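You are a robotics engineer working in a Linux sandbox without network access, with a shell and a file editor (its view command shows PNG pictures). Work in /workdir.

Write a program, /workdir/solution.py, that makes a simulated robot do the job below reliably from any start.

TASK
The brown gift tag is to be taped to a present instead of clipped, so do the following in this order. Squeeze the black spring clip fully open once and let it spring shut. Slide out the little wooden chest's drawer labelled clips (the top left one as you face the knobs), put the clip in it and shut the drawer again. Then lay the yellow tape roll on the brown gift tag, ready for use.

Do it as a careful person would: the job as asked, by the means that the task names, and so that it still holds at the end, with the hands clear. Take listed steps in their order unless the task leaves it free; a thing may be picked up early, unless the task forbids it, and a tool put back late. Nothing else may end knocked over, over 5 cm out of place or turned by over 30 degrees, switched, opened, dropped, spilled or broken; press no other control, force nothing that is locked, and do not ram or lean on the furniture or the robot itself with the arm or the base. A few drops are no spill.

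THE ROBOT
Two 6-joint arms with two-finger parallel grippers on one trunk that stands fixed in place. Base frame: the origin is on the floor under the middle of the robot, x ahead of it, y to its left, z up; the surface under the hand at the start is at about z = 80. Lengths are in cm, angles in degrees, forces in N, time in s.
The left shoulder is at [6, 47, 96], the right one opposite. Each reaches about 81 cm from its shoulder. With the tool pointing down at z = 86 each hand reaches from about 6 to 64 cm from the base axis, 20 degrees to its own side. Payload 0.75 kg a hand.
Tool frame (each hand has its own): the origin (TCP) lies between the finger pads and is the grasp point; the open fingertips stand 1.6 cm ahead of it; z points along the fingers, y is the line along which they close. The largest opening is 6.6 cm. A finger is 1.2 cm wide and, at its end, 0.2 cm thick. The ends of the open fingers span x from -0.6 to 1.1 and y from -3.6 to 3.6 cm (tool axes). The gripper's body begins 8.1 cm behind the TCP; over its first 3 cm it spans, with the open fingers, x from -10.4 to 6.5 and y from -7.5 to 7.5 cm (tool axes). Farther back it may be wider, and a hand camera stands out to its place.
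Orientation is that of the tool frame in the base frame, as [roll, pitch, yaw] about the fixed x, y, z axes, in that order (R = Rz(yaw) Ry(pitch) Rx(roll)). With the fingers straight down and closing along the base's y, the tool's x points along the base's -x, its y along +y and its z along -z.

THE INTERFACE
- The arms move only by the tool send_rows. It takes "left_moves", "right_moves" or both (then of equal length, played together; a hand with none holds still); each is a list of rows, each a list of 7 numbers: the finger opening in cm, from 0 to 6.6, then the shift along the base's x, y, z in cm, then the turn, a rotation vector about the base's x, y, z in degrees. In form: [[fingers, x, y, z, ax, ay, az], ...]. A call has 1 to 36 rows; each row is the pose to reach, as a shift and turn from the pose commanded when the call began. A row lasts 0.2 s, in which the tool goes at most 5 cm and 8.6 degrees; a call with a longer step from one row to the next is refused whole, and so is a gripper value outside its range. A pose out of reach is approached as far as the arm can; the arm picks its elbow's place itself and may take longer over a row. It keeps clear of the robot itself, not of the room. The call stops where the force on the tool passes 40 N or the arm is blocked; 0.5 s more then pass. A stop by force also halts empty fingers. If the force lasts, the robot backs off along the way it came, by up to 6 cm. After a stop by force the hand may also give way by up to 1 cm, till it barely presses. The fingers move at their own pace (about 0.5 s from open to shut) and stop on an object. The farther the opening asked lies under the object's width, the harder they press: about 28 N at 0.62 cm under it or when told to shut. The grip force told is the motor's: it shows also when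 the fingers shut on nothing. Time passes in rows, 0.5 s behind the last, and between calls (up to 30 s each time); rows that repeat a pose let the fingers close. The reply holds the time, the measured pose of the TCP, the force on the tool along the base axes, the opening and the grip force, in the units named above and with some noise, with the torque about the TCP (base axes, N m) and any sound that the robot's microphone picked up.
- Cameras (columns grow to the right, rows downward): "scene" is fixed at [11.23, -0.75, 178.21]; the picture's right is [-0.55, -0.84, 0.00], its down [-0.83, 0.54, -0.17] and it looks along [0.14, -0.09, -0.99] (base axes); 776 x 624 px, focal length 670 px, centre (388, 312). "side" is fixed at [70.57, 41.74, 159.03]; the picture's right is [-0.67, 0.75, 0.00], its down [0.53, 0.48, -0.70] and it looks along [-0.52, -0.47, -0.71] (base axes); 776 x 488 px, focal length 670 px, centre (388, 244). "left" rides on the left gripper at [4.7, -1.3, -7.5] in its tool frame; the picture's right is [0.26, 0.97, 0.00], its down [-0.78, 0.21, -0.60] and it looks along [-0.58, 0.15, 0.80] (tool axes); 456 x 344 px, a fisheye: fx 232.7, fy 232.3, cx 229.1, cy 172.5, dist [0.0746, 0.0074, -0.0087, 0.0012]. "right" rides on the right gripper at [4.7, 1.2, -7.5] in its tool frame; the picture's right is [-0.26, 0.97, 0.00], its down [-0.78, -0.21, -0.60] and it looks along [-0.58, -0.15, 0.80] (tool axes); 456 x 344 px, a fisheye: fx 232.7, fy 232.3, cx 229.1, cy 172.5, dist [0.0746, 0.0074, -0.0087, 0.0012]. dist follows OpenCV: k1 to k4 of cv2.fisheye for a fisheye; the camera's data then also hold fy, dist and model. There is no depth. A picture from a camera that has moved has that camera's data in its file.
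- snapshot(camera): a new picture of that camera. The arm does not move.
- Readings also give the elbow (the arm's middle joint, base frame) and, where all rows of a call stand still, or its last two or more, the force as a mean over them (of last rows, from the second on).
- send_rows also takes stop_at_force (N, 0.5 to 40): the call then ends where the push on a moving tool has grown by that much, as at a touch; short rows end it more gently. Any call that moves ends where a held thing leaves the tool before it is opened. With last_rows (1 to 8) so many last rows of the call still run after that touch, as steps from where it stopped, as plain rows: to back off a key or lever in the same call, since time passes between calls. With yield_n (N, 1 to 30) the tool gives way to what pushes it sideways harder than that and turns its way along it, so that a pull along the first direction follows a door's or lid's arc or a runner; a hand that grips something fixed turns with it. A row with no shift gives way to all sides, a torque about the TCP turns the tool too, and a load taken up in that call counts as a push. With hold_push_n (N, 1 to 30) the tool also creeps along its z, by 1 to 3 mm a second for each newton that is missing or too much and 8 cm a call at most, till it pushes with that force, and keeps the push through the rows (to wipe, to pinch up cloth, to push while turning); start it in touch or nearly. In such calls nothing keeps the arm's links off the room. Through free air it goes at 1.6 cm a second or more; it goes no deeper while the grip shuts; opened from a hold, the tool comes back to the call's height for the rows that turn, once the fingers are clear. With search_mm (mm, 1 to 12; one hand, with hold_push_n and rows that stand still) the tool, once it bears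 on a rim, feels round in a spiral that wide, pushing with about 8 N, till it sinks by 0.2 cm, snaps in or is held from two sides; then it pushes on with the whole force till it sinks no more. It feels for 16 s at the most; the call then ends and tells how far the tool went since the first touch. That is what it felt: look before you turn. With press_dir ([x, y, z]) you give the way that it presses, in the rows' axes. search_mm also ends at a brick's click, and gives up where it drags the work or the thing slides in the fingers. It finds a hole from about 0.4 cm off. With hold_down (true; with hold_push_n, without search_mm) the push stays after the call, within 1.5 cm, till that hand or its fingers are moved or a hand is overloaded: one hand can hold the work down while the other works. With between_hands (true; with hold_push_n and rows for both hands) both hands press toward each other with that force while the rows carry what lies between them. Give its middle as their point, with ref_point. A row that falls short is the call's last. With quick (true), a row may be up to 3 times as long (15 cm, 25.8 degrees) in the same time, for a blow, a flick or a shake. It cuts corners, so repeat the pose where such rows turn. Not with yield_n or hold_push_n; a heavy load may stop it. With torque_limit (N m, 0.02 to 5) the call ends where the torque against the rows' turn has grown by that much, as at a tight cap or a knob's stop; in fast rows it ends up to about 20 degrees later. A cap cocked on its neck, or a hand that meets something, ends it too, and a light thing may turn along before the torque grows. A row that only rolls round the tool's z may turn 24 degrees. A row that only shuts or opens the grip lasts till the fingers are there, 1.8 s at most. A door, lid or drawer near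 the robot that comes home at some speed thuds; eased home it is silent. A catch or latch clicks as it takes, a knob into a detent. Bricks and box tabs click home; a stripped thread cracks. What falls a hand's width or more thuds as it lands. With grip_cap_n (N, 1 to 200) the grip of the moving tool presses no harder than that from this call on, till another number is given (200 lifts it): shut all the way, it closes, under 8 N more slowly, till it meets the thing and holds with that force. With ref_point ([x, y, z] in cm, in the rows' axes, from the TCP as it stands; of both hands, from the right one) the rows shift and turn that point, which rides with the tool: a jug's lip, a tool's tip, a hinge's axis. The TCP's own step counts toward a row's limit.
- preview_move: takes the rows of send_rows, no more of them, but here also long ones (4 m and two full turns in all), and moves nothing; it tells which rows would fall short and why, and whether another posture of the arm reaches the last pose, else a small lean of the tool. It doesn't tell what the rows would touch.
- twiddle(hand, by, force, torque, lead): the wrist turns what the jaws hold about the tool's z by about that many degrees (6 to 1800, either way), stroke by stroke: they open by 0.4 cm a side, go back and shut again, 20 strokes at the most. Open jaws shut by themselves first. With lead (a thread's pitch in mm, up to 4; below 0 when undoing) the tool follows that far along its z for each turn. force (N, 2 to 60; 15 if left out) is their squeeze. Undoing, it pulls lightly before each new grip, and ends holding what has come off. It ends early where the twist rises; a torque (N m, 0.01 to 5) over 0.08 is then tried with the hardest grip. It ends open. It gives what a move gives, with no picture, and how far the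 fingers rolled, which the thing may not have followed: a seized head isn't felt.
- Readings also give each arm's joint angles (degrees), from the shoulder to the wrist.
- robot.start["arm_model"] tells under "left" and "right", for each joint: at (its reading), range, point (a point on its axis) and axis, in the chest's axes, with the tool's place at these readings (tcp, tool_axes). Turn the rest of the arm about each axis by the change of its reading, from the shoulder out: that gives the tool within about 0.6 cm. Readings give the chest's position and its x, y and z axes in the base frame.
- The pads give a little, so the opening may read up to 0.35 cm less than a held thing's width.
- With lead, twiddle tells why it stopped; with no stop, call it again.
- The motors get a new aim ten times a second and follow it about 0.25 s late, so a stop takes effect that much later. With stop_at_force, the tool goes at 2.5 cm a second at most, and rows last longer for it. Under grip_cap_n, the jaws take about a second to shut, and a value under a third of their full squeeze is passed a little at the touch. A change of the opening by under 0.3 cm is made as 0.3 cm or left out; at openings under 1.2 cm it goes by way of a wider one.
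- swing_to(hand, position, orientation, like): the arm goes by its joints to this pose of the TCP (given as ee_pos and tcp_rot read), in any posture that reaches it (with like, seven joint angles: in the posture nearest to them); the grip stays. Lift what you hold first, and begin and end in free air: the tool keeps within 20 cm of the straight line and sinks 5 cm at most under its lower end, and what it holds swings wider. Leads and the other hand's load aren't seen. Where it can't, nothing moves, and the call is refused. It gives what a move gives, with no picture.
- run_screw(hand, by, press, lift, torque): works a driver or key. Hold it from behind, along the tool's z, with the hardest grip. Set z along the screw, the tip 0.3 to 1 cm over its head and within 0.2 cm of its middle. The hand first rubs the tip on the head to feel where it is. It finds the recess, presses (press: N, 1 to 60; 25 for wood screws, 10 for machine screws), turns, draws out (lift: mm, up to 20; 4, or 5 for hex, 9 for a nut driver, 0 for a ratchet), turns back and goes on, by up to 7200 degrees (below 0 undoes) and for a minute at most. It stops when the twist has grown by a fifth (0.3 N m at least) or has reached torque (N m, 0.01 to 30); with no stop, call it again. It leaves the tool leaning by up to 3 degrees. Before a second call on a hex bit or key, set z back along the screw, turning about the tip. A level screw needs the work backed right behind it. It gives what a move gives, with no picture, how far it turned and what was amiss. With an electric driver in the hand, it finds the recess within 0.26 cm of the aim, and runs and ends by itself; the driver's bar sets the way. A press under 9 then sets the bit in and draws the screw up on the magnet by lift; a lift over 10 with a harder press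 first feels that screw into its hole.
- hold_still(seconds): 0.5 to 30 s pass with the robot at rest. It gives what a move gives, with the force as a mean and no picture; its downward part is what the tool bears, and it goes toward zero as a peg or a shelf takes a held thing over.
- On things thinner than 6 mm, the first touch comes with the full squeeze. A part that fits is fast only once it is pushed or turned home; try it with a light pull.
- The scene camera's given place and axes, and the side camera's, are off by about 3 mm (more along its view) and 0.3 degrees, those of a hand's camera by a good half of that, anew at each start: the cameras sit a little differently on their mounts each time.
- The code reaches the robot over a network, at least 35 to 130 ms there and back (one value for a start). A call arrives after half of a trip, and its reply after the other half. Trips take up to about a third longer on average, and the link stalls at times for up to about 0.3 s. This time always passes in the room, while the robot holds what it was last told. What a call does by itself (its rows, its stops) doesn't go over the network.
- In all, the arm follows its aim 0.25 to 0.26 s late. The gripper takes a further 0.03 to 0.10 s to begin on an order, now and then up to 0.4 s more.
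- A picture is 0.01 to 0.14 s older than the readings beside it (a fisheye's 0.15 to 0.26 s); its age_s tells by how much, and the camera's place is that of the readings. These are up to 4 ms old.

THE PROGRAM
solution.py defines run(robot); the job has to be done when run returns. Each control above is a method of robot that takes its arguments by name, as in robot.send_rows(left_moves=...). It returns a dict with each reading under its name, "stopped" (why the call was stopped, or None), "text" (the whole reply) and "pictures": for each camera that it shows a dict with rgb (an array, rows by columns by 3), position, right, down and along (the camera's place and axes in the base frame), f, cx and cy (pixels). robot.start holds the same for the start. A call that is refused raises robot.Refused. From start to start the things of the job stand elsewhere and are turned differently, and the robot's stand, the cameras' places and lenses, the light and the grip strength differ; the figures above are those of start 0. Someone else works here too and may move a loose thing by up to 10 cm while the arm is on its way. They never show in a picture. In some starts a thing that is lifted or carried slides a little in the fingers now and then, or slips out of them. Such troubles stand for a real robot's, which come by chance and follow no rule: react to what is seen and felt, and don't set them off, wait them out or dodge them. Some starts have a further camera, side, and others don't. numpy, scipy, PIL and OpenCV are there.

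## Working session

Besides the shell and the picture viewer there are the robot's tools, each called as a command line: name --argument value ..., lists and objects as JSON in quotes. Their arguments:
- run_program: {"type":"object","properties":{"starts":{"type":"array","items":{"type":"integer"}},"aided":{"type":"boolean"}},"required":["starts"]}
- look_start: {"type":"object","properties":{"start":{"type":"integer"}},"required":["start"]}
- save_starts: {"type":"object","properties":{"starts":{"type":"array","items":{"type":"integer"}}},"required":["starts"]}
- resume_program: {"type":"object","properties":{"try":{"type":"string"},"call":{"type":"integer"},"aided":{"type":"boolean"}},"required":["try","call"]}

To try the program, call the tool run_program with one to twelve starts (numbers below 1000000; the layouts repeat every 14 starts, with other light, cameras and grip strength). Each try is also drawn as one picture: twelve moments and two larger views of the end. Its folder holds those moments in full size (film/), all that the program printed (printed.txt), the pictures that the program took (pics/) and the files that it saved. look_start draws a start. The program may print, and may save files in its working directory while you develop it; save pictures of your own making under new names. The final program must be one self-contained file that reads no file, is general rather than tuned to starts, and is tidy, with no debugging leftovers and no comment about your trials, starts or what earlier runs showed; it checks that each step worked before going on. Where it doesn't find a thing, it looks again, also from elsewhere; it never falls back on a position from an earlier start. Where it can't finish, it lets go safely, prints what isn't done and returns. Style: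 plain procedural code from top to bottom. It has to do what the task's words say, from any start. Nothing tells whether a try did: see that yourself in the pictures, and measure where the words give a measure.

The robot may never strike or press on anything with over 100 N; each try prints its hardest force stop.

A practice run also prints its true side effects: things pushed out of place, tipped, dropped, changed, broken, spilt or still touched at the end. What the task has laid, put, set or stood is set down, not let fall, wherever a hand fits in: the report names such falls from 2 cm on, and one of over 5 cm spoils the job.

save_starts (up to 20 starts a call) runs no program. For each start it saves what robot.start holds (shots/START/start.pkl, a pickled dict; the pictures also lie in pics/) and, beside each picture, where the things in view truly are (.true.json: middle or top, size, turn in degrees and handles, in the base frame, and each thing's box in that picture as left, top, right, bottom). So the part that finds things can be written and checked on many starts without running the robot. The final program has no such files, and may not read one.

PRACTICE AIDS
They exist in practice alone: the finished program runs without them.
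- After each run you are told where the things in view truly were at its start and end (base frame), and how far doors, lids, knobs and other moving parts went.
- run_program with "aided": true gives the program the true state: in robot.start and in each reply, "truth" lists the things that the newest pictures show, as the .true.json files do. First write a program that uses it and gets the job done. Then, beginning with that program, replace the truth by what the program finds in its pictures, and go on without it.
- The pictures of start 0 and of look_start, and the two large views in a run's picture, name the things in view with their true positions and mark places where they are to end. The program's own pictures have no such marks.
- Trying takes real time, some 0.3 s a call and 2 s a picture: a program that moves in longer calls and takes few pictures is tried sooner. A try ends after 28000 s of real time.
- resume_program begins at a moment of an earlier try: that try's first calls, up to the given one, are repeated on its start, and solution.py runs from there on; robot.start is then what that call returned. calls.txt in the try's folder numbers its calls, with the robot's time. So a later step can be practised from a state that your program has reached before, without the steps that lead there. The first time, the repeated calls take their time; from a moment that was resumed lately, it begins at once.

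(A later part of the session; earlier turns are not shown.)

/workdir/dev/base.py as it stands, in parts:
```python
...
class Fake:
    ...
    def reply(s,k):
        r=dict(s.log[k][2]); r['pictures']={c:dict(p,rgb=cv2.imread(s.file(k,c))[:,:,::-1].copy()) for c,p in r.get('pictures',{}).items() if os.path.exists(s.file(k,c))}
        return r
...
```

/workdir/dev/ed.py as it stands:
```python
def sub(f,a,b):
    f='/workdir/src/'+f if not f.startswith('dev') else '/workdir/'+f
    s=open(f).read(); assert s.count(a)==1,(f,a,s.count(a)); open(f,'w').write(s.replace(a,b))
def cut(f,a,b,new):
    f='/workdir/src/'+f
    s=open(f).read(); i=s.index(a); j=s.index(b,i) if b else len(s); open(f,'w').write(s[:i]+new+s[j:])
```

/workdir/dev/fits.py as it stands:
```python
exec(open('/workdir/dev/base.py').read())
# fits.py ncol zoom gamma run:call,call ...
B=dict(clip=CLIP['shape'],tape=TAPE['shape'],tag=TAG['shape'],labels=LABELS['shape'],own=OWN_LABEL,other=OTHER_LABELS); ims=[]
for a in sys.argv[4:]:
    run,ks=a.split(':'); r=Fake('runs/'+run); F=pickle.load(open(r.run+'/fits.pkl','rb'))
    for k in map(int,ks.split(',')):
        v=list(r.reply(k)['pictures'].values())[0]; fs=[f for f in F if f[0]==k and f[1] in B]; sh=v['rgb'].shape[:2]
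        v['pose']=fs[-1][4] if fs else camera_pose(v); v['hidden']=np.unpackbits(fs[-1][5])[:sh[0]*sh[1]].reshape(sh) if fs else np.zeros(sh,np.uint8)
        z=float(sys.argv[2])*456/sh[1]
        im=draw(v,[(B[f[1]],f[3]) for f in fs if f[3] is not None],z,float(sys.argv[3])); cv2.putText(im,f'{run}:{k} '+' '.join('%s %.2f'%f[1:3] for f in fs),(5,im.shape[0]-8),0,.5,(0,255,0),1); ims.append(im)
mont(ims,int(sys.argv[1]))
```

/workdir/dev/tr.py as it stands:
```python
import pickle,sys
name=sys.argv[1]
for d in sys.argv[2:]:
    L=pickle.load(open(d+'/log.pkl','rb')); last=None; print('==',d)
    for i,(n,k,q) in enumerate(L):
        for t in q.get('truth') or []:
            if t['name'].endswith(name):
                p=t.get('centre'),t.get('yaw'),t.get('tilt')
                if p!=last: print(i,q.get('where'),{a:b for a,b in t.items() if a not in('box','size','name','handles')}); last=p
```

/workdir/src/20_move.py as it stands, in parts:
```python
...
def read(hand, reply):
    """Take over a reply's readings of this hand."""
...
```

run_program --starts '[60,62,63,64,65,66,67]' --aided true

```text
start 60: the program ran to its end; ended at 433 s after 215 calls; force stops 0; side effects: none; picture: runs/015_start60/film.png
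truly, at the start (base frame, cm): spring clip jaw middle [29.1, 21.0, 81.2], turned to -0.0 degrees (shut 0.0, open 28.0); clips drawer middle [56.6, 5.8, 90.9], slid to 0.0 (shut 0.0, open 10.5); spring clip middle [29.1, 21.0, 80.6], turned -90.0 degrees; yellow paper tape roll middle [35.0, -2.4, 80.7], turned 61.0 degrees; kraft gift tag middle [29.0, 21.0, 80.0], turned -90.0 degrees; wiping cloth middle [34.3, -32.7, 80.3], its own corners [[23.6, -23.0, 80.4], [24.4, -42.7, 80.3], [44.3, -42.0, 80.3], [43.5, -22.3, 80.4]], 100% lying open; scrap dish middle [52.5, 18.5, 81.5], turned -90.0 degrees; blocks drawer middle [56.6, 5.8, 83.0], slid to 0.0 (shut 0.0, open 10.5); buttons drawer middle [56.6, -5.0, 90.9], slid to 0.0 (shut 0.0, open 10.5)
truly, at the end (base frame, cm): clips drawer middle [56.5, 5.7, 90.9], slid to 0.0 (shut 0.0, open 10.5); yellow paper tape roll middle [35.0, -2.4, 80.7], turned 61.0 degrees; kraft gift tag middle [29.0, 21.4, 80.0], turned -90.0 degrees; wiping cloth middle [34.3, -32.7, 80.3], its own corners [[23.6, -23.0, 80.4], [24.4, -42.7, 80.3], [44.3, -42.0, 80.3], [43.5, -22.3, 80.4]], 100% lying open; big acorn mask middle [52.2, 52.5, 80.2], turned -80.0 degrees; slim acorn mask middle [54.7, 51.8, 80.2], turned -80.0 degrees; round acorn mask middle [55.9, 50.1, 80.2], turned -80.0 degrees; bent tweezers middle [57.7, 33.3, 81.0], turned 7.0 degrees; tweezers leg middle [57.3, 33.9, 80.7], turned to -0.0 degrees (shut 0.0, open 4.0); beech leaf mask middle [58.4, 48.2, 80.2], turned -80.0 degrees; leaf card middle [58.0, 51.1, 80.2], turned -80.0 degrees; thread drawer middle [56.6, -15.8, 90.9], slid to 0.0 (shut 0.0, open 10.5); birch leaf mask middle [59.0, 52.2, 80.2], turned -80.0 degrees; scrap dish middle [52.5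, 18.5, 81.5], turned -90.0 degrees; maple leaf mask middle [62.6, 49.8, 80.2], turned -80.0 degrees
truly, parts that move: spring clip jaw turns from 0 (shut) to 28 (open) degrees: -0 at the start, -0 to 28 on the way, -0 at the end; clips drawer slides from 0 (shut) to 105 (open) mm: 0 at the start, 0 to 103.5 on the way, 0 at the end; blocks drawer slides from 0 (shut) to 105 (open) mm: 0 at the start, 0 to 0 on the way, 0 at the end; buttons drawer slides from 0 (shut) to 105 (open) mm: 0 at the start, 0 to 0 on the way, 0 at the end; tweezers leg turns from 0 (shut) to 4 (open) degrees: -0 at the start, -0 to -0 on the way, -0 at the end; thread drawer slides from 0 (shut) to 105 (open) mm: 0 at the start, 0 to 0 on the way, 0 at the end; magnets drawer slides from 0 (shut) to 105 (open) mm: 0 at the start, 0 to 0 on the way, 0 at the end; masks drawer slides from 0 (shut) to 105 (open) mm: 0 at the start, 0 to 0 on the way, 0 at the end
FAULT ('stow_clip', 3, 0.99)
dropped at [44.72, 7.51, 100.89]
While putting the clip into the drawer: the clip slipped out of the left hand.
While putting the clip into the drawer: the clip is not to be seen.
While putting the clip into the drawer: the clip is not to be seen.
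While putting the clip into the drawer: the clip is not to be seen.
While putting the clip into the drawer: the clip is not to be seen.
While putting the clip into the drawer: the clip is not to be seen.
Not done: putting the clip into the drawer, shutting the drawer, laying the tape on the tag.
cpu 51 s, 215 calls

start 62: the program ran to its end; ended at 408 s after 227 calls; force stops 1, the hardest at 40 N; side effects: none; picture: runs/015_start62/film.png
truly, at the start (base frame, cm): spring clip jaw middle [34.1, 16.0, 81.2], turned to -0.0 degrees (shut 0.0, open 28.0); clips drawer middle [61.6, 0.8, 90.9], slid to 0.0 (shut 0.0, open 10.5); spring clip middle [34.1, 16.0, 80.6], turned -90.0 degrees; yellow paper tape roll middle [29.1, -11.6, 80.7], turned -164.0 degrees; kraft gift tag middle [34.0, 16.0, 80.0], turned -90.0 degrees; buttons drawer middle [61.6, -10.0, 90.9], slid to 0.0 (shut 0.0, open 10.5); thread drawer middle [61.6, -20.8, 90.9], slid to 0.0 (shut 0.0, open 10.5); scrap dish middle [57.5, 13.5, 81.5], turned -90.0 degrees
truly, at the end (base frame, cm): spring clip jaw middle [62.7, -1.1, 90.2], turned to -0.0 degrees (shut 0.0, open 28.0); clips drawer middle [61.6, 0.8, 90.9], slid to -0.0 (shut 0.0, open 10.5); spring clip middle [62.7, -1.1, 89.6], turned -114.0 degrees; yellow paper tape roll middle [33.8, 15.9, 80.8], turned -126.0 degrees; kraft gift tag middle [34.0, 16.0, 80.0], turned -90.0 degrees; wiping cloth middle [39.3, -37.7, 80.3], its own corners [[28.6, -28.0, 80.4], [29.4, -47.7, 80.3], [49.3, -47.0, 80.3], [48.5, -27.3, 80.4]], 100% lying open; leaf card middle [63.0, 46.1, 80.2], turned -80.0 degrees; thread drawer middle [61.6, -20.8, 90.9], slid to 0.0 (shut 0.0, open 10.5)
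truly, parts that move: spring clip jaw turns from 0 (shut) to 28 (open) degrees: -0 at the start, -0 to 28 on the way, -0 at the end; clips drawer slides from 0 (shut) to 105 (open) mm: 0 at the start, 0 to 105 on the way, -0 at the end; buttons drawer slides from 0 (shut) to 105 (open) mm: 0 at the start, 0 to 0 on the way, 0 at the end; thread drawer slides from 0 (shut) to 105 (open) mm: 0 at the start, 0 to 0 on the way, 0 at the end; blocks drawer slides from 0 (shut) to 105 (open) mm: 0 at the start, 0 to 0 on the way, 0 at the end; magnets drawer slides from 0 (shut) to 105 (open) mm: 0 at the start, 0 to 0 on the way, 0 at the end; masks drawer slides from 0 (shut) to 105 (open) mm: 0 at the start, 0 to 0 on the way, 0 at the end; tweezers leg turns from 0 (shut) to 4 (open) degrees: -0 at the start, -0 to -0 on the way, -0 at the end
FAULT ('stow_clip', 3, 0.72)
dropped at [47.63, 3.49, 100.95]
While putting the clip into the drawer: the clip slipped out of the left hand.
While putting the clip into the drawer: the clip slipped out of the left hand.
The job is done.
cpu 35 s, 227 calls

start 63: the program ran to its end; ended at 296 s after 168 calls; force stops 0; side effects: none; picture: runs/015_start63/film.png
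truly, at the start (base frame, cm): spring clip jaw middle [29.1, 26.0, 81.2], turned to -0.0 degrees (shut 0.0, open 28.0); clips drawer middle [56.6, 10.8, 90.9], slid to 0.0 (shut 0.0, open 10.5); spring clip middle [29.1, 26.0, 80.6], turned -90.0 degrees; yellow paper tape roll middle [43.9, -2.6, 80.7], turned 106.0 degrees; kraft gift tag middle [29.0, 26.0, 80.0], turned -90.0 degrees; scrap dish middle [52.5, 23.5, 81.5], turned -90.0 degrees; wiping cloth middle [34.3, -27.7, 80.3], its own corners [[23.6, -18.0, 80.4], [24.4, -37.7, 80.3], [44.3, -37.0, 80.3], [43.5, -17.3, 80.4]], 100% lying open; bent tweezers middle [57.7, 38.3, 81.0], turned 7.0 degrees; blocks drawer middle [56.6, 10.8, 83.0], slid to 0.0 (shut 0.0, open 10.5); tweezers leg middle [57.3, 38.9, 80.7], turned to -0.0 degrees (shut 0.0, open 4.0); buttons drawer middle [56.6, 0.0, 90.9], slid to 0.0 (shut 0.0, open 10.5)
truly, at the end (base frame, cm): spring clip jaw middle [31.4, 8.2, 80.1], turned to -0.0 degrees (shut 0.0, open 28.0); clips drawer middle [46.6, 10.7, 90.9], slid to 9.95 (shut 0.0, open 10.5); spring clip middle [31.3, 8.1, 80.7], turned 119.0 degrees; inside of the clips drawer top [48.6, 10.7, 89.1], turned -90.0 degrees; yellow paper tape roll middle [43.9, -2.6, 80.7], turned 106.0 degrees; kraft gift tag middle [29.0, 26.0, 80.0], turned -90.0 degrees; wiping cloth middle [34.3, -27.7, 80.3], its own corners [[23.6, -18.0, 80.4], [24.4, -37.7, 80.3], [44.3, -37.0, 80.3], [43.5, -17.3, 80.4]], 100% lying open; bent tweezers middle [57.7, 38.3, 81.0], turned 7.0 degrees; big acorn mask middle [52.2, 57.5, 80.2], turned -80.0 degrees; tweezers leg middle [57.3, 38.9, 80.7], turned to -0.0 degrees (shut 0.0, open 4.0); scrap dish middle [52.5, 23.5, 81.5], turned -90.0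 degrees; slim acorn mask middle [54.7, 56.8, 80.2], turned -80.0 degrees; round acorn mask middle [55.9, 55.1, 80.2], turned -80.0 degrees; beech leaf mask middle [58.4, 53.2, 80.2], turned -80.0 degrees; leaf card middle [58.0, 56.1, 80.2], turned -80.0 degrees; birch leaf mask middle [59.0, 57.2, 80.2], turned -80.0 degrees
truly, parts that move: spring clip jaw turns from 0 (shut) to 28 (open) degrees: -0 at the start, -0 to 28 on the way, -0 at the end; clips drawer slides from 0 (shut) to 105 (open) mm: 0 at the start, 0 to 101 on the way, 99.5 at the end; blocks drawer slides from 0 (shut) to 105 (open) mm: 0 at the start, 0 to 0 on the way, 0 at the end; tweezers leg turns from 0 (shut) to 4 (open) degrees: -0 at the start, -0 to -0 on the way, -0 at the end; buttons drawer slides from 0 (shut) to 105 (open) mm: 0 at the start, 0 to 0 on the way, 0 at the end; thread drawer slides from 0 (shut) to 105 (open) mm: 0 at the start, 0 to 0 on the way, 0 at the end; magnets drawer slides from 0 (shut) to 105 (open) mm: 0 at the start, 0 to 0 on the way, 0 at the end; masks drawer slides from 0 (shut) to 105 (open) mm: 0 at the start, 0 to 0 on the way, 0 at the end
FAULT ('roll', 60, 7)
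While squeezing the clip: INJECTED drop.
While putting the clip into the drawer: the clip is not where it was.
While putting the clip into the drawer: the clip is not where it was.
While putting the clip into the drawer: the clip is not where it was.
While putting the clip into the drawer: row 1 steps farther than a row can; nothing moved.
While putting the clip into the drawer: the clip is not where it was.
While putting the clip into the drawer: the clip is not where it was.
Not done: putting the clip into the drawer, shutting the drawer, laying the tape on the tag.
cpu 21 s, 168 calls

start 64: the program ran to its end; ended at 292 s after 137 calls; force stops 0; side effects: none; picture: runs/015_start64/film.png
truly, at the start (base frame, cm): spring clip jaw middle [29.1, 26.0, 81.2], turned to -0.0 degrees (shut 0.0, open 28.0); clips drawer middle [56.6, 10.8, 90.9], slid to 0.0 (shut 0.0, open 10.5); spring clip middle [29.1, 26.0, 80.6], turned -90.0 degrees; yellow paper tape roll middle [37.2, -5.9, 80.7], turned -154.0 degrees; kraft gift tag middle [29.0, 26.0, 80.0], turned -90.0 degrees; scrap dish middle [52.5, 23.5, 81.5], turned -90.0 degrees; bent tweezers middle [57.7, 38.3, 81.0], turned 7.0 degrees; wiping cloth middle [34.3, -27.7, 80.3], its own corners [[23.6, -18.0, 80.4], [24.4, -37.7, 80.3], [44.3, -37.0, 80.3], [43.5, -17.3, 80.4]], 100% lying open; tweezers leg middle [57.3, 38.9, 80.7], turned to -0.0 degrees (shut 0.0, open 4.0); woodgrain stamp middle [62.0, 33.2, 80.4], turned -87.0 degrees
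truly, at the end (base frame, cm): clips drawer middle [56.6, 10.8, 90.9], slid to 0.0 (shut 0.0, open 10.5); yellow paper tape roll middle [37.2, -5.9, 80.7], turned -154.0 degrees; kraft gift tag middle [29.0, 26.0, 80.0], turned -90.0 degrees; wiping cloth middle [34.3, -27.7, 80.3], its own corners [[23.6, -18.0, 80.4], [24.4, -37.7, 80.3], [44.3, -37.0, 80.3], [43.5, -17.3, 80.4]], 100% lying open; bent tweezers middle [57.7, 38.3, 81.0], turned 7.0 degrees; tweezers leg middle [57.3, 38.9, 80.7], turned to -0.0 degrees (shut 0.0, open 4.0); big acorn mask middle [52.2, 57.5, 80.2], turned -80.0 degrees; scrap dish middle [52.5, 23.5, 81.5], turned -90.0 degrees; slim acorn mask middle [54.7, 56.8, 80.2], turned -80.0 degrees; round acorn mask middle [55.9, 55.1, 80.2], turned -80.0 degrees; beech leaf mask middle [58.4, 53.2, 80.2], turned -80.0 degrees; leaf card middle [58.0, 56.1, 80.2], turned -80.0 degrees; woodgrain stamp middle [62.0, 33.2, 80.4], turned -87.0 degrees; birch leaf mask middle [59.0, 57.2, 80.2], turned -80.0 degrees
truly, parts that move: spring clip jaw turns from 0 (shut) to 28 (open) degrees: -0 at the start, -0 to -0 on the way, -0 at the end; clips drawer slides from 0 (shut) to 105 (open) mm: 0 at the start, 0 to 0 on the way, 0 at the end; tweezers leg turns from 0 (shut) to 4 (open) degrees: -0 at the start, -0 to -0 on the way, -0 at the end; buttons drawer slides from 0 (shut) to 105 (open) mm: 0 at the start, 0 to 0 on the way, 0 at the end; thread drawer slides from 0 (shut) to 105 (open) mm: 0 at the start, 0 to 0 on the way, 0 at the end; magnets drawer slides from 0 (shut) to 105 (open) mm: 0 at the start, 0 to 0 on the way, 0 at the end; masks drawer slides from 0 (shut) to 105 (open) mm: 0 at the start, 0 to 0 on the way, 0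 at the end; blocks drawer slides from 0 (shut) to 105 (open) mm: 0 at the start, 0 to 0 on the way, 0 at the end
FAULT ('roll', 66, 8)
While squeezing the clip: INJECTED drop.
While squeezing the clip: the clip or the tape is not to be seen.
While squeezing the clip: the clip or the tape is not to be seen.
While squeezing the clip: the clip or the tape is not to be seen.
While squeezing the clip: the clip or the tape is not to be seen.
While squeezing the clip: the clip or the tape is not to be seen.
Not done: squeezing the clip, opening the drawer, putting the clip into the drawer, shutting the drawer, laying the tape on the tag.
cpu 35 s, 138 calls

start 65: the program ran to its end; ended at 270 s after 143 calls; force stops 0; side effects: none; picture: runs/015_start65/film.png
truly, at the start (base frame, cm): spring clip jaw middle [34.1, 26.0, 81.2], turned to -0.0 degrees (shut 0.0, open 28.0); clips drawer middle [61.6, 10.8, 90.9], slid to 0.0 (shut 0.0, open 10.5); spring clip middle [34.1, 26.0, 80.6], turned -90.0 degrees; yellow paper tape roll middle [43.3, -0.3, 80.7], turned -104.0 degrees; kraft gift tag middle [34.0, 26.0, 80.0], turned -90.0 degrees; wiping cloth middle [39.3, -27.7, 80.3], its own corners [[28.6, -18.0, 80.4], [29.4, -37.7, 80.3], [49.3, -37.0, 80.3], [48.5, -17.3, 80.4]], 100% lying open
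truly, at the end (base frame, cm): spring clip jaw middle [62.3, 10.0, 90.2], turned to -0.0 degrees (shut 0.0, open 28.0); clips drawer middle [61.6, 10.8, 90.9], slid to -0.0 (shut 0.0, open 10.5); spring clip middle [62.3, 10.0, 89.6], turned -104.0 degrees; yellow paper tape roll middle [33.8, 26.0, 80.8], turned -94.0 degrees; kraft gift tag middle [34.0, 26.0, 80.0], turned -90.0 degrees; wiping cloth middle [39.3, -27.7, 80.3], its own corners [[28.6, -18.0, 80.4], [29.4, -37.7, 80.3], [49.3, -37.0, 80.3], [48.5, -17.3, 80.4]], 100% lying open; big acorn mask middle [57.2, 57.5, 80.2], turned -80.0 degrees; bent tweezers middle [62.7, 38.3, 81.0], turned 7.0 degrees; scrap dish middle [57.5, 23.5, 81.5], turned -90.0 degrees; tweezers leg middle [62.3, 38.9, 80.7], turned to -0.0 degrees (shut 0.0, open 4.0)
truly, parts that move: spring clip jaw turns from 0 (shut) to 28 (open) degrees: -0 at the start, -0 to 28 on the way, -0 at the end; clips drawer slides from 0 (shut) to 105 (open) mm: 0 at the start, 0 to 101.7 on the way, -0 at the end; tweezers leg turns from 0 (shut) to 4 (open) degrees: -0 at the start, -0 to -0 on the way, -0 at the end; buttons drawer slides from 0 (shut) to 105 (open) mm: 0 at the start, 0 to 0 on the way, 0 at the end; thread drawer slides from 0 (shut) to 105 (open) mm: 0 at the start, 0 to 0.1 on the way, 0.1 at the end; magnets drawer slides from 0 (shut) to 105 (open) mm: 0 at the start, 0 to 0 on the way, 0 at the end; masks drawer slides from 0 (shut) to 105 (open) mm: 0 at the start, 0 to 0 on the way, 0 at the end; blocks drawer slides from 0 (shut) to 105 (open) mm: 0 at the start, 0 to 0 on the way, 0 at the end
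FAULT ('roll', 45, 6)
While squeezing the clip: INJECTED drop.
The job is done.
cpu 21 s, 144 calls

start 66: the program ran to its end; ended at 275 s after 130 calls; force stops 0; side effects: none; picture: runs/015_start66/film.png
truly, at the start (base frame, cm): spring clip jaw middle [29.1, 21.0, 81.2], turned to -0.0 degrees (shut 0.0, open 28.0); clips drawer middle [56.6, 5.8, 90.9], slid to 0.0 (shut 0.0, open 10.5); spring clip middle [29.1, 21.0, 80.6], turned -90.0 degrees; inside of the clips drawer top [58.6, 5.8, 89.1], turned -90.0 degrees; yellow paper tape roll middle [44.4, -9.5, 80.7], turned 138.0 degrees; kraft gift tag middle [29.0, 21.0, 80.0], turned -90.0 degrees; buttons drawer middle [56.6, -5.0, 90.9], slid to 0.0 (shut 0.0, open 10.5); thread drawer middle [56.6, -15.8, 90.9], slid to 0.0 (shut 0.0, open 10.5); little drawer chest middle [59.0, -5.0, 88.2], turned -90.0 degrees; scrap dish middle [52.5, 18.5, 81.5], turned -90.0 degrees; magnets drawer middle [56.6, -5.0, 83.0], slid to 0.0 (shut 0.0, open 10.5); wiping cloth middle [34.3, -32.7, 80.3], its own corners [[23.6, -23.0, 80.4], [24.4, -42.7, 80.3], [44.3, -42.0, 80.3], [43.5, -22.3, 80.4]], 100% lying open; masks drawer middle [56.6, -15.8, 83.0], slid to 0.0 (shut 0.0, open 10.5); blocks drawer middle [56.6, 5.8, 83.0], slid to 0.0 (shut 0.0, open 10.5)
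truly, at the end (base frame, cm): spring clip jaw middle [30.3, 10.4, 82.3], turned to -0.0 degrees (shut 0.0, open 28.0); clips drawer middle [56.6, 5.8, 90.9], slid to 0.0 (shut 0.0, open 10.5); spring clip middle [29.7, 10.2, 82.3], turned -70.0 degrees; yellow paper tape roll middle [44.4, -9.5, 80.7], turned 138.0 degrees; kraft gift tag middle [29.0, 21.0, 80.0], turned -90.0 degrees; wiping cloth middle [34.3, -32.7, 80.3], its own corners [[23.6, -23.0, 80.4], [24.4, -42.7, 80.3], [44.3, -42.0, 80.3], [43.5, -22.3, 80.4]], 100% lying open; big acorn mask middle [52.2, 52.5, 80.2], turned -80.0 degrees; round acorn mask middle [55.9, 50.1, 80.2], turned -80.0 degrees; bent tweezers middle [57.7, 33.3, 81.0], turned 7.0 degrees; tweezers leg middle [57.3, 33.9, 80.7], turned to -0.0 degrees (shut 0.0, open 4.0); beech leaf mask middle [58.4, 48.2, 80.2], turned -80.0 degrees; leaf card middle [58.0, 51.1, 80.2], turned -80.0 degrees; thread drawer middle [56.6, -15.8, 90.9], slid to 0.0 (shut 0.0, open 10.5); birch leaf mask middle [59.0, 52.2, 80.2], turned -80.0 degrees; scrap dish middle [52.5, 18.5, 81.5], turned -90.0 degrees
truly, parts that move: spring clip jaw turns from 0 (shut) to 28 (open) degrees: -0 at the start, -0 to -0 on the way, -0 at the end; clips drawer slides from 0 (shut) to 105 (open) mm: 0 at the start, 0 to 0 on the way, 0 at the end; buttons drawer slides from 0 (shut) to 105 (open) mm: 0 at the start, 0 to 0 on the way, 0 at the end; thread drawer slides from 0 (shut) to 105 (open) mm: 0 at the start, 0 to 0 on the way, 0 at the end; magnets drawer slides from 0 (shut) to 105 (open) mm: 0 at the start, 0 to 0 on the way, 0 at the end; masks drawer slides from 0 (shut) to 105 (open) mm: 0 at the start, 0 to 0 on the way, 0 at the end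; blocks drawer slides from 0 (shut) to 105 (open) mm: 0 at the start, 0 to 0 on the way, 0 at the end; tweezers leg turns from 0 (shut) to 4 (open) degrees: -0 at the start, -0 to -0 on the way, -0 at the end
FAULT ('roll', 55, 9)
While squeezing the clip: INJECTED drop.
While squeezing the clip: the clip is not where it was.
While squeezing the clip: the clip or the tape is not to be seen.
While squeezing the clip: the clip is not where it was.
While squeezing the clip: the clip or the tape is not to be seen.
While squeezing the clip: the clip or the tape is not to be seen.
Not done: squeezing the clip, opening the drawer, putting the clip into the drawer, shutting the drawer, laying the tape on the tag.
cpu 32 s, 131 calls

start 67: the program ran to its end; ended at 272 s after 154 calls; force stops 0; side effects: none; picture: runs/015_start67/film.png
truly, at the start (base frame, cm): spring clip jaw middle [29.1, 16.0, 81.2], turned to -0.0 degrees (shut 0.0, open 28.0); clips drawer middle [56.6, 0.8, 90.9], slid to 0.0 (shut 0.0, open 10.5); spring clip middle [29.1, 16.0, 80.6], turned -90.0 degrees; yellow paper tape roll middle [23.8, -6.9, 80.7], turned 12.0 degrees; kraft gift tag middle [29.0, 16.0, 80.0], turned -90.0 degrees; buttons drawer middle [56.6, -10.0, 90.9], slid to 0.0 (shut 0.0, open 10.5); thread drawer middle [56.6, -20.8, 90.9], slid to 0.0 (shut 0.0, open 10.5); little drawer chest middle [59.0, -10.0, 88.2], turned -90.0 degrees; scrap dish middle [52.5, 13.5, 81.5], turned -90.0 degrees; magnets drawer middle [56.6, -10.0, 83.0], slid to 0.0 (shut 0.0, open 10.5); blocks drawer middle [56.6, 0.8, 83.0], slid to 0.0 (shut 0.0, open 10.5); masks drawer middle [56.6, -20.8, 83.0], slid to 0.0 (shut 0.0, open 10.5); wiping cloth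 middle [34.3, -37.7, 80.3], its own corners [[23.6, -28.0, 80.4], [24.4, -47.7, 80.3], [44.3, -47.0, 80.3], [43.5, -27.3, 80.4]], 100% lying open
truly, at the end (base frame, cm): spring clip jaw middle [57.7, -0.1, 89.2], turned to -0.0 degrees (shut 0.0, open 28.0); clips drawer middle [56.5, 0.6, 90.9], slid to -0.0 (shut 0.0, open 10.5); spring clip middle [57.6, -0.1, 89.8], turned 105.0 degrees; yellow paper tape roll middle [28.8, 16.2, 80.8], turned 23.0 degrees; kraft gift tag middle [29.0, 16.0, 80.0], turned -90.0 degrees; wiping cloth middle [34.3, -37.7, 80.3], its own corners [[23.6, -28.0, 80.4], [24.4, -47.7, 80.3], [44.3, -47.0, 80.3], [43.5, -27.3, 80.4]], 100% lying open; big acorn mask middle [52.2, 47.5, 80.2], turned -80.0 degrees; round acorn mask middle [55.9, 45.1, 80.2], turned -80.0 degrees; thread drawer middle [56.7, -21.0, 90.9], slid to 0.0 (shut 0.0, open 10.5); leaf card middle [58.0, 46.1, 80.2], turned -80.0 degrees; beech leaf mask middle [58.4, 43.2, 80.2], turned -80.0 degrees; birch leaf mask middle [59.0, 47.2, 80.2], turned -80.0 degrees; bent tweezers middle [57.7, 28.3, 81.0], turned 7.0 degrees; tweezers leg middle [57.3, 28.9, 80.7], turned to -0.0 degrees (shut 0.0, open 4.0); maple leaf mask middle [62.6, 44.8, 80.2], turned -80.0 degrees
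truly, parts that move: spring clip jaw turns from 0 (shut) to 28 (open) degrees: -0 at the start, -0 to 28 on the way, -0 at the end; clips drawer slides from 0 (shut) to 105 (open) mm: 0 at the start, 0 to 104.2 on the way, -0 at the end; buttons drawer slides from 0 (shut) to 105 (open) mm: 0 at the start, 0 to 0 on the way, 0 at the end; thread drawer slides from 0 (shut) to 105 (open) mm: 0 at the start, 0 to 0 on the way, 0 at the end; magnets drawer slides from 0 (shut) to 105 (open) mm: 0 at the start, 0 to 0 on the way, 0 at the end; blocks drawer slides from 0 (shut) to 105 (open) mm: 0 at the start, 0 to 0.1 on the way, 0.1 at the end; masks drawer slides from 0 (shut) to 105 (open) mm: 0 at the start, 0 to 0 on the way, 0 at the end; tweezers leg turns from 0 (shut) to 4 (open) degrees: -0 at the start, -0 to -0 on the way, -0 at the end
FAULT ('roll', 50, 6)
While squeezing the clip: INJECTED drop.
The job is done.
cpu 21 s, 155 calls
```

```bash
cd /workdir; python dev/tr.py "spring clip" runs/015_start6[03467] | cut -c1-190 | sed "s/'foot_top_z'.*//; s/'send'//; s/['{}]//g" | grep -E "==|tilt: ([4-9][0-9]|1[0-9][0-9])|stow_clip, travel" | awk '/==/{n=0} n++<9'; awk '/INJECTED/{f=1} f' runs/015_start63/trace.txt | cut -c1-150 | sed 's/  */ /g' | grep -E "fit (stow|squeeze)|PRINT|go travel left" | head -60; grep -B2 -A3 STOPPED runs/015_start62/trace.txt | cut -c1-150 | sed 's/  */ /g'
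```

```text
== runs/015_start60
32 [squeeze_clip, pinch_held_clip, pinch_held_clip, travel, go, move, ] centre: [30.9, 10.0, 86.4], yaw: -90.0, tilt: 46, 
33 [squeeze_clip, pinch_held_clip, pinch_held_clip, travel, go, move, ] centre: [30.8, 10.1, 86.2], yaw: -90.0, tilt: 46, 
34 [squeeze_clip, pinch_held_clip, pinch_held_clip, travel, go, move, ] centre: [30.8, 10.1, 86.2], yaw: -89.0, tilt: 46, 
36 [squeeze_clip, pinch_held_clip, pinch_held_clip, set_grip, ] centre: [30.7, 10.1, 86.2], yaw: -89.0, tilt: 46, 
37 [squeeze_clip, pinch_held_clip, pinch_held_clip, travel, go, move, ] centre: [30.7, 10.1, 86.1], yaw: -89.0, tilt: 46, 
38 [squeeze_clip, pinch_held_clip, pinch_held_clip, travel, go, move, ] centre: [30.7, 10.1, 86.1], yaw: -89.0, tilt: 45, 
44 [squeeze_clip, pinch_held_clip, pinch_held_clip, pinch, set_grip, ] centre: [30.6, 10.0, 86.0], yaw: -90.0, tilt: 47, 
45 [squeeze_clip, pinch_held_clip, pinch_held_clip, pinch, set_grip, ] centre: [30.7, 10.0, 86.0], yaw: -90.0, tilt: 45, 
== runs/015_start63
32 [squeeze_clip, pinch_held_clip, travel, go, move, ] centre: [31.1, 10.8, 87.4], yaw: -89.0, tilt: 60, 
33 [squeeze_clip, pinch_held_clip, set_grip, ] centre: [31.3, 8.0, 80.7], yaw: 119.0, tilt: 165, 
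44 [squeeze_clip, lift, set_grip, ] centre: [31.4, 8.1, 80.7], yaw: 119.0, tilt: 164, 
45 [squeeze_clip, lift, move, ] centre: [30.6, 7.7, 84.4], yaw: 119.0, tilt: 164, 
46 [squeeze_clip, pinch_held_clip, pinch_held_clip, travel, go, move, ] centre: [31.1, 6.9, 87.3], yaw: 91.0, tilt: 133, 
47 [squeeze_clip, pinch_held_clip, pinch_held_clip, travel, go, move, ] centre: [30.7, 7.1, 86.7], yaw: 91.0, tilt: 134, 
48 [squeeze_clip, pinch_held_clip, pinch_held_clip, travel, go, move, ] centre: [30.6, 7.2, 86.5], yaw: 91.0, tilt: 134, 
52 [squeeze_clip, pinch_held_clip, pinch_held_clip, travel, go, move, ] centre: [30.6, 7.2, 86.4], yaw: 91.0, tilt: 134, 
== runs/015_start64
33 [squeeze_clip, pinch_held_clip, travel, go, move, ] centre: [31.3, 10.2, 88.0], yaw: -87.0, tilt: 66, 
34 [squeeze_clip, pinch_held_clip, travel, go, move, ] centre: [30.8, 9.9, 88.6], yaw: -89.0, tilt: 67, 
35 [squeeze_clip, pinch_held_clip, set_grip, ] centre: [6.2, 16.9, 6.6], yaw: -145.0, tilt: 88, 
36 [squeeze_clip, seek, search, all_views, fixed_views, park, travel, go, move, ] centre: [5.0, 17.8, 6.2], yaw: -109.0, tilt: 90, 
== runs/015_start66
32 [squeeze_clip, pinch_held_clip, travel, go, move, ] centre: [31.0, 10.0, 89.5], yaw: -92.0, tilt: 55, 
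33 [squeeze_clip, pinch_held_clip, travel, go, move, ] centre: [30.8, 10.3, 89.3], yaw: -92.0, tilt: 55, 
34 [squeeze_clip, pinch_held_clip, set_grip, ] centre: [29.7, 10.2, 82.3], yaw: -70.0, tilt: 90, 
== runs/015_start67
34 [squeeze_clip, pinch_held_clip, travel, go, move, ] centre: [31.0, 10.0, 86.8], yaw: -89.0, tilt: 51, 
35 [squeeze_clip, pinch_held_clip, travel, go, move, ] centre: [30.7, 10.4, 86.4], yaw: -89.0, tilt: 50, 
36 [squeeze_clip, pinch_held_clip, set_grip, ] centre: [31.0, 5.5, 80.7], yaw: 78.0, tilt: 165, 
47 [squeeze_clip, lift, set_grip, ] centre: [31.0, 5.5, 80.7], yaw: 78.0, tilt: 164, 
48 [squeeze_clip, lift, move, ] centre: [30.1, 5.5, 84.6], yaw: 78.0, tilt: 164, 
49 [squeeze_clip, pinch_held_clip, pinch_held_clip, travel, go, move, ] centre: [30.9, 6.0, 87.2], yaw: 89.0, tilt: 132, 
50 [squeeze_clip, pinch_held_clip, pinch_held_clip, travel, go, move, ] centre: [30.6, 6.5, 86.4], yaw: 90.0, tilt: 133, 
51 [squeeze_clip, pinch_held_clip, pinch_held_clip, travel, go, move, ] centre: [30.5, 6.6, 86.2], yaw: 90.0, tilt: 133, 
 33 PRINT While squeezing the clip: INJECTED drop.
 35 go travel left to [ 28. 42. 108.] calls 2 miss [ 0.23 -0.07 0.15 -0.11 -0.53 -0.51]
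 36 fit squeeze_clip clip 0.97 [ 31.34 8.26 81.22 -169.96 -44.31 -21.68]
 36 fit squeeze_clip tape 0.95 [44.28 -2.17 79.68 -0.14 -1.11 -9.21]
 38 go travel left to [29.11 7. 90.91] calls 2 miss [-0.08 -0.22 0.02 0.12 -0.47 -0.11]
 39 fit squeeze_clip clip 0.98 [ 30.98 7.51 81.02 -170.33 -43.21 -22.23]
 40 go travel left to [29.65 6.78 84.8 ] calls 1 miss [ 0.02 0.12 -0.02 -0.21 -0.1 0.4 ]
 41 fit squeeze_clip clip 0.98 [ 30.88 7.51 81.08 -170.12 -43.02 -22.89]
 47 go travel left to [29.24 7.42 87.41] calls 2 miss [ 0.01 0.18 0.04 -0.13 -0.13 0.33]
 50 fit squeeze_clip clip 0.60 [ 29.9 6.55 85.78 -44.66 2.56 -0.68]
 53 fit squeeze_clip clip 0.68 [ 30.12 6.61 85.53 -46.09 -0.3 -0.28]
 55 fit squeeze_clip clip 0.65 [ 30.25 6.4 85.58 -49.3 -0.93 -1.99]
 66 go travel left to [29.61 6.84 84.76] calls 3 miss [-0.03 0.09 -0.12 0.21 0.24 0.23]
 73 go travel left to [42.61 10.24 98.2 ] calls 1 miss [ 0.13 0.16 -0.24 -0.13 0.44 -0.18]
 75 go travel left to [46.87 10.31 93.93] calls 1 miss [-0.18 0.17 0.05 -0.08 0.01 -0.28]
 88 go travel left to [28. 5.98 90.76] calls 1 miss [-0.08 -0.14 -0.11 0.15 -0.74 -0.11]
 89 fit stow_clip clip 0.97 [ 30.92 7.53 81.09 -169.84 -42.82 -22.89]
 89 go travel left to [28.11 6.01 90.59] calls 0 miss [-0.19 -0.17 0.06 0.15 -0.74 -0.07]
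 90 fit stow_clip clip 0.97 [ 30.92 7.54 81.1 -169.84 -42.6 -22.84]
 91 go travel left to [29.92 7. 84.97] calls 1 miss [ 0.02 0.06 0.16 -0. 0.07 0.32]
 92 fit stow_clip clip 0.65 [30.68 7.45 79.93 0.16 -0.62 27.53]
 92 PRINT While putting the clip into the drawer: the clip is not where it was.
 93 go travel left to [ 28. 42. 108.] calls 1 miss [ 0.22 0.03 0.45 -1.31 -0.74 -0.32]
 94 fit stow_clip clip 0.97 [ 31.31 8.35 81.24 -169.66 -44.49 -21.69]
 96 go travel left to [28.53 6.78 90.74] calls 2 miss [-0.13 -0.29 0.03 -0.08 0.05 -0.09]
 97 fit stow_clip clip 0.97 [ 30.93 7.58 81.09 -170.14 -42.74 -22.87]
 98 go travel left to [29.93 7.03 84.95] calls 1 miss [ 0.05 0.13 0.01 0.05 -0.02 0.51]
 99 fit stow_clip clip 0.68 [ 30.83 7.57 81.13 -170.2 -42.51 -22.8 ]
 99 PRINT While putting the clip into the drawer: the clip is not where it was.
100 go travel left to [ 28. 42. 108.] calls 1 miss [ 0.23 0.01 0.69 -1.11 -1.14 -0.32]
101 fit stow_clip clip 0.97 [ 31.31 8.35 81.23 -169.66 -44.52 -21.67]
103 go travel left to [28.53 6.78 90.73] calls 2 miss [-0.04 -0.25 -0.06 -0.27 -0.17 -0.01]
104 fit stow_clip clip 0.97 [ 30.93 7.57 81.09 -170.22 -42.8 -22.87]
105 go travel left to [29.93 7.03 84.95] calls 1 miss [ 0.14 0.16 0.11 0.09 -0.1 0.3 ]
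106 fit stow_clip clip 0.67 [30.69 7.5 79.94 -0.02 -0.44 27.68]
106 PRINT While putting the clip into the drawer: the clip is not where it was.
107 go travel left to [ 28. 42. 108.] calls 1 miss [ 0.1 -0.13 0.66 -1.21 -1.04 -0.23]
108 fit stow_clip clip 0.97 [ 31.31 8.35 81.23 -169.66 -44.51 -21.67]
110 go travel left to [32.5 10.44 98.19] calls 2 miss [-0.15 -0.09 -0.26 -0.17 -0.12 -0.2 ]
111 fit stow_clip other 0.89 [49.2 10.12 91.28 0.03 0.12 -0.63]
111 fit stow_clip own 1.00 [39.18 10.24 91.22 0.01 0.12 -0.62]
112 go travel left to [36.7 10.33 93.96] calls 1 miss [ 0.18 0.21 -0.07 -0.21 -0.25 -0.06]
113 fit stow_clip other 0.73 [49.19 10.16 91.2 0.08 0.24 -0.75]
113 fit stow_clip own 1.00 [39.18 10.3 91.15 0.03 0.22 -0.73]
124 fit stow_clip other 0.99 [49.32 10.24 91.16 0.18 0. -0.66]
124 fit stow_clip own 1.00 [49.26 10.24 91.16 0.16 -0.02 -0.64]
125 go travel left to [ 28. 42. 108.] calls 1 miss [-0.14 -0.14 1.03 -1.21 -1.13 -0.43]
126 fit stow_clip clip 0.98 [ 31.31 8.35 81.22 -169.74 -44.51 -21.68]
126 go travel left to [ 28. 42. 108.] calls 0 miss [-0.14 -0.14 1.03 -1.21 -1.13 -0.43]
129 fit stow_clip clip 0.98 [ 30.91 7.53 81.23 -170.01 -43. -22.35]
129 PRINT While putting the clip into the drawer: row 1 steps farther than a row can; nothing moved.
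129 go travel left to [ 28. 42. 108.] calls 0 miss [-0.14 -0.14 1.03 -1.21 -1.13 -0.43]
131 fit stow_clip clip 0.98 [ 31.32 8.35 81.21 -169.75 -44.5 -21.64]
132 go travel left to [ 29. 4. 103.] calls 1 miss [-0.35 -0.11 -0.92 1.36 -0.52 -0.71]
133 fit stow_clip fingers 0.98 [-0. -0. 0. 0.02 -0.01 -0.01]
134 fit stow_clip labels 1.00 [49.34 10.04 91.25 -0.09 0.06 -0.83]
135 go travel left to [36.25 8.22 97.2 ] calls 1 miss [ 0.01 -0.25 0.17 -0.29 -0.26 -0.41]
136 fit stow_clip labels 1.00 [49.34 10.1 91.14 0.02 -0.06 -0.93]
137 go travel left to [35.3 13.33 97.2 ] calls 1 miss [ 0.04 0.09 0.07 -0.29 0.25 0.17]
138 fit stow_clip labels 0.99 [49.25 10.2 91.17 0.1 -0.29 -1.01]
 84 go travel left to [ 33.26 16.17 102. ] calls 1 miss [-0.1 -0.11 0.31 -0.05 -0.28 -0.34]
 84 PRINT dropped at [47.63, 3.49, 100.95]
 85 STOPPED ['stow_clip', 'travel', 'go', 'move', 'send'] the held thing left the tool
 85 PRINT While putting the clip into the drawer: the clip slipped out of the left hand.
 86 grip free_hands left 0.7 200 -> 0.6 0.0 [('spring clip jaw', -0.0), ('clips drawer', 10.2)]
 87 move withdraw left to [ 46.12 5.95 107.57] miss [ 0.57 -0.14 -1.17 1.07 0.65 0.21] F [0.1, -1.7, -8.7]
--
157 move close_in left to [34.76 5.57 82.28] miss [-0.06 0.1 -0.05 0.13 0.3 -0.09] F [-7.5, 13.7, 3.5]
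158 grip lift left 0 14 -> 3.15 13.0 [('spring clip jaw', -0.0), ('clips drawer', 10.16)]
159 STOPPED ['stow_clip', 'lift', 'move', 'send'] stopped in row 6 (left hand): the held thing left the tool; the commanded pose is now the measured o
159 PRINT While putting the clip into the drawer: the clip slipped out of the left hand.
160 grip free_hands left 1.6 200 -> 1.59 0.0 [('spring clip jaw', -0.0), ('clips drawer', 10.16)]
161 move withdraw left to [31.14 5.64 92.25] miss [ 0.13 -0.07 -0.5 0.38 0.03 -0.22] F [1.8, -0.2, -9.8]
--
195 move slide_drawer left to [49.36 0.29 91.94] miss [ 0.06 0.01 0. 0.03 0.17 -0.09] F [-15.7, 24.5, -0.4]
196 move slide_drawer left to [52.86 0.26 91.94] miss [-0. 0.02 0.05 0.19 -0.29 -0.08] F [-16.8, 26.6, 1.2]
197 STOPPED ['shut_drawer', 'slide_drawer', 'move', 'send'] stopped in row 19 (left hand): the force on the tool passed its limit at 40 N (the reading
197 move slide_drawer left to [54.36 0.25 91.94] miss [-0.25 0.01 -0.14 0.22 0.24 0.32] F [13.9, -22.6, 6.2]
198 grip slide_drawer left 3.8 200 -> 3.78 0.0 [('spring clip jaw', -0.0), ('clips drawer', -0.0)]
199 move withdraw left to [49.14 0.31 96.66] miss [ 0.24 -0.09 -0.45 0.04 0.63 -0.11] F [18.0, -26.9, 0.0]
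```

```bash
cd /workdir; grep -E "fit [a-z_]* clip" runs/015_start66/trace.txt | cut -c1-110 | sed 's/  */ /g' | head -12;  grep -E "fit stow_clip clip" runs/015_start60/trace.txt | cut -c1-110 | sed 's/  */ /g' | head -8; python dev/tr.py "spring clip" runs/015_start60 | tail -4 | cut -c1-190; python dev/fits.py 3 1 1 015_start63:41,53,92,99 015_start66:36 015_start60:87
```

```text
 22 fit squeeze_clip clip 0.99 [29.86 21.48 80.03 0.13 -0.21 -0.17]
 25 fit squeeze_clip clip 1.00 [28.91 21.26 80.04 -0.56 -0.2 0.22]
 27 fit squeeze_clip clip 1.00 [28.87 21.27 80.05 -0.82 -0.07 0.07]
 37 fit squeeze_clip clip 0.44 [ 27.01 -24.09 81.26 5.54 -165.82 1.21]
 38 fit squeeze_clip clip 0.68 [29.35 9.15 80.16 -0.04 0.81 55.07]
 41 fit squeeze_clip clip 0.66 [ 49.79 26.03 81.36 -75.16 -59.71 57.64]
 44 fit squeeze_clip clip 0.60 [ 45.07 -9.03 79.71 1.24 0.56 -149.87]
 47 fit squeeze_clip clip 0.76 [ 49.19 25.43 81.92 -118.53 -120.42 -17.34]
 50 fit squeeze_clip clip 0.73 [ 50.21 34.65 82.48 119.3 -118.63 15.02]
 52 fit squeeze_clip clip 0.78 [ 52.29 25.77 82.73 4.51 -124.02 127.27]
 54 fit squeeze_clip clip 0.44 [ 26.99 -24.09 81.26 5.37 -165.82 1.08]
 55 fit squeeze_clip clip 0.68 [29.33 9.12 80.15 0.06 0.86 55.13]
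 75 fit stow_clip clip 1.00 [28.72 21.53 79.9 -0.44 -0.11 0.77]
 77 fit stow_clip clip 1.00 [28.73 21.54 79.98 -0.19 -0.25 0.84]
 88 fit stow_clip clip 0.64 [49.66 34.28 80.44 1.28 0.48 90.07]
 89 fit stow_clip clip 0.79 [47.65 0.93 80.06 -0.83 1.48 90.73]
107 fit stow_clip clip 0.69 [49.78 40.52 80.43 0.73 0.19 95.31]
108 fit stow_clip clip 0.50 [ 41.48 -24.36 81.34 8.57 -164.88 1.76]
111 fit stow_clip clip 0.69 [ 48.29 26.19 81.61 -69.14 69.31 -69.2 ]
114 fit stow_clip clip 0.42 [ 25.72 -24.41 81.26 -178.44 -4.84 -22.06]
98 ['stow_clip', 'shut_drawer', 'slide_drawer', 'set_grip', 'send'] {'centre': [49.4, 6.7, 89.6], 'yaw': 0.0, 'tilt': 0, 'foot_top_z': [89.1, 90.2]}
99 ['stow_clip', 'shut_drawer', 'slide_drawer', 'move', 'send'] {'centre': [54.6, 6.7, 89.6], 'yaw': 0.0, 'tilt': 0, 'foot_top_z': [89.1, 90.2]}
100 ['stow_clip', 'shut_drawer', 'slide_drawer', 'move', 'send'] {'centre': [58.3, 6.7, 89.6], 'yaw': 0.0, 'tilt': 0, 'foot_top_z': [89.1, 90.2]}
101 ['stow_clip', 'shut_drawer', 'slide_drawer', 'move', 'send'] {'centre': [59.7, 6.7, 89.6], 'yaw': 0.0, 'tilt': 0, 'foot_top_z': [89.1, 90.2]}Traceback (most recent call last):
  File "/workdir/dev/fits.py", line 7, in <module>
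    v=list(r.reply(k)['pictures'].values())[0]; fs=[f for f in F if f[0]==k and f[1] in B]; sh=v['rgb'].shape[:2]
      ~~~~~~~~~~~~~~~~~~~~~~~~~~~~~~~~~~~~~^^^
IndexError: list index out of range
```

```bash
cd /workdir; python - <<'E'
exec(open('dev/ed.py').read())
sub('dev/fits.py','''        v=list(r.reply(k)['pictures'].values())[0]; fs''','''        j=k
        while r.log[j][0]!='snapshot': j-=1
        v=list(r.reply(j)['pictures'].values())[0]; fs''')
E
python dev/fits.py 3 1 1 015_start63:41,53,92 015_start66:37,38,41,47 015_start60:88,89
```

```text
(no output)
```

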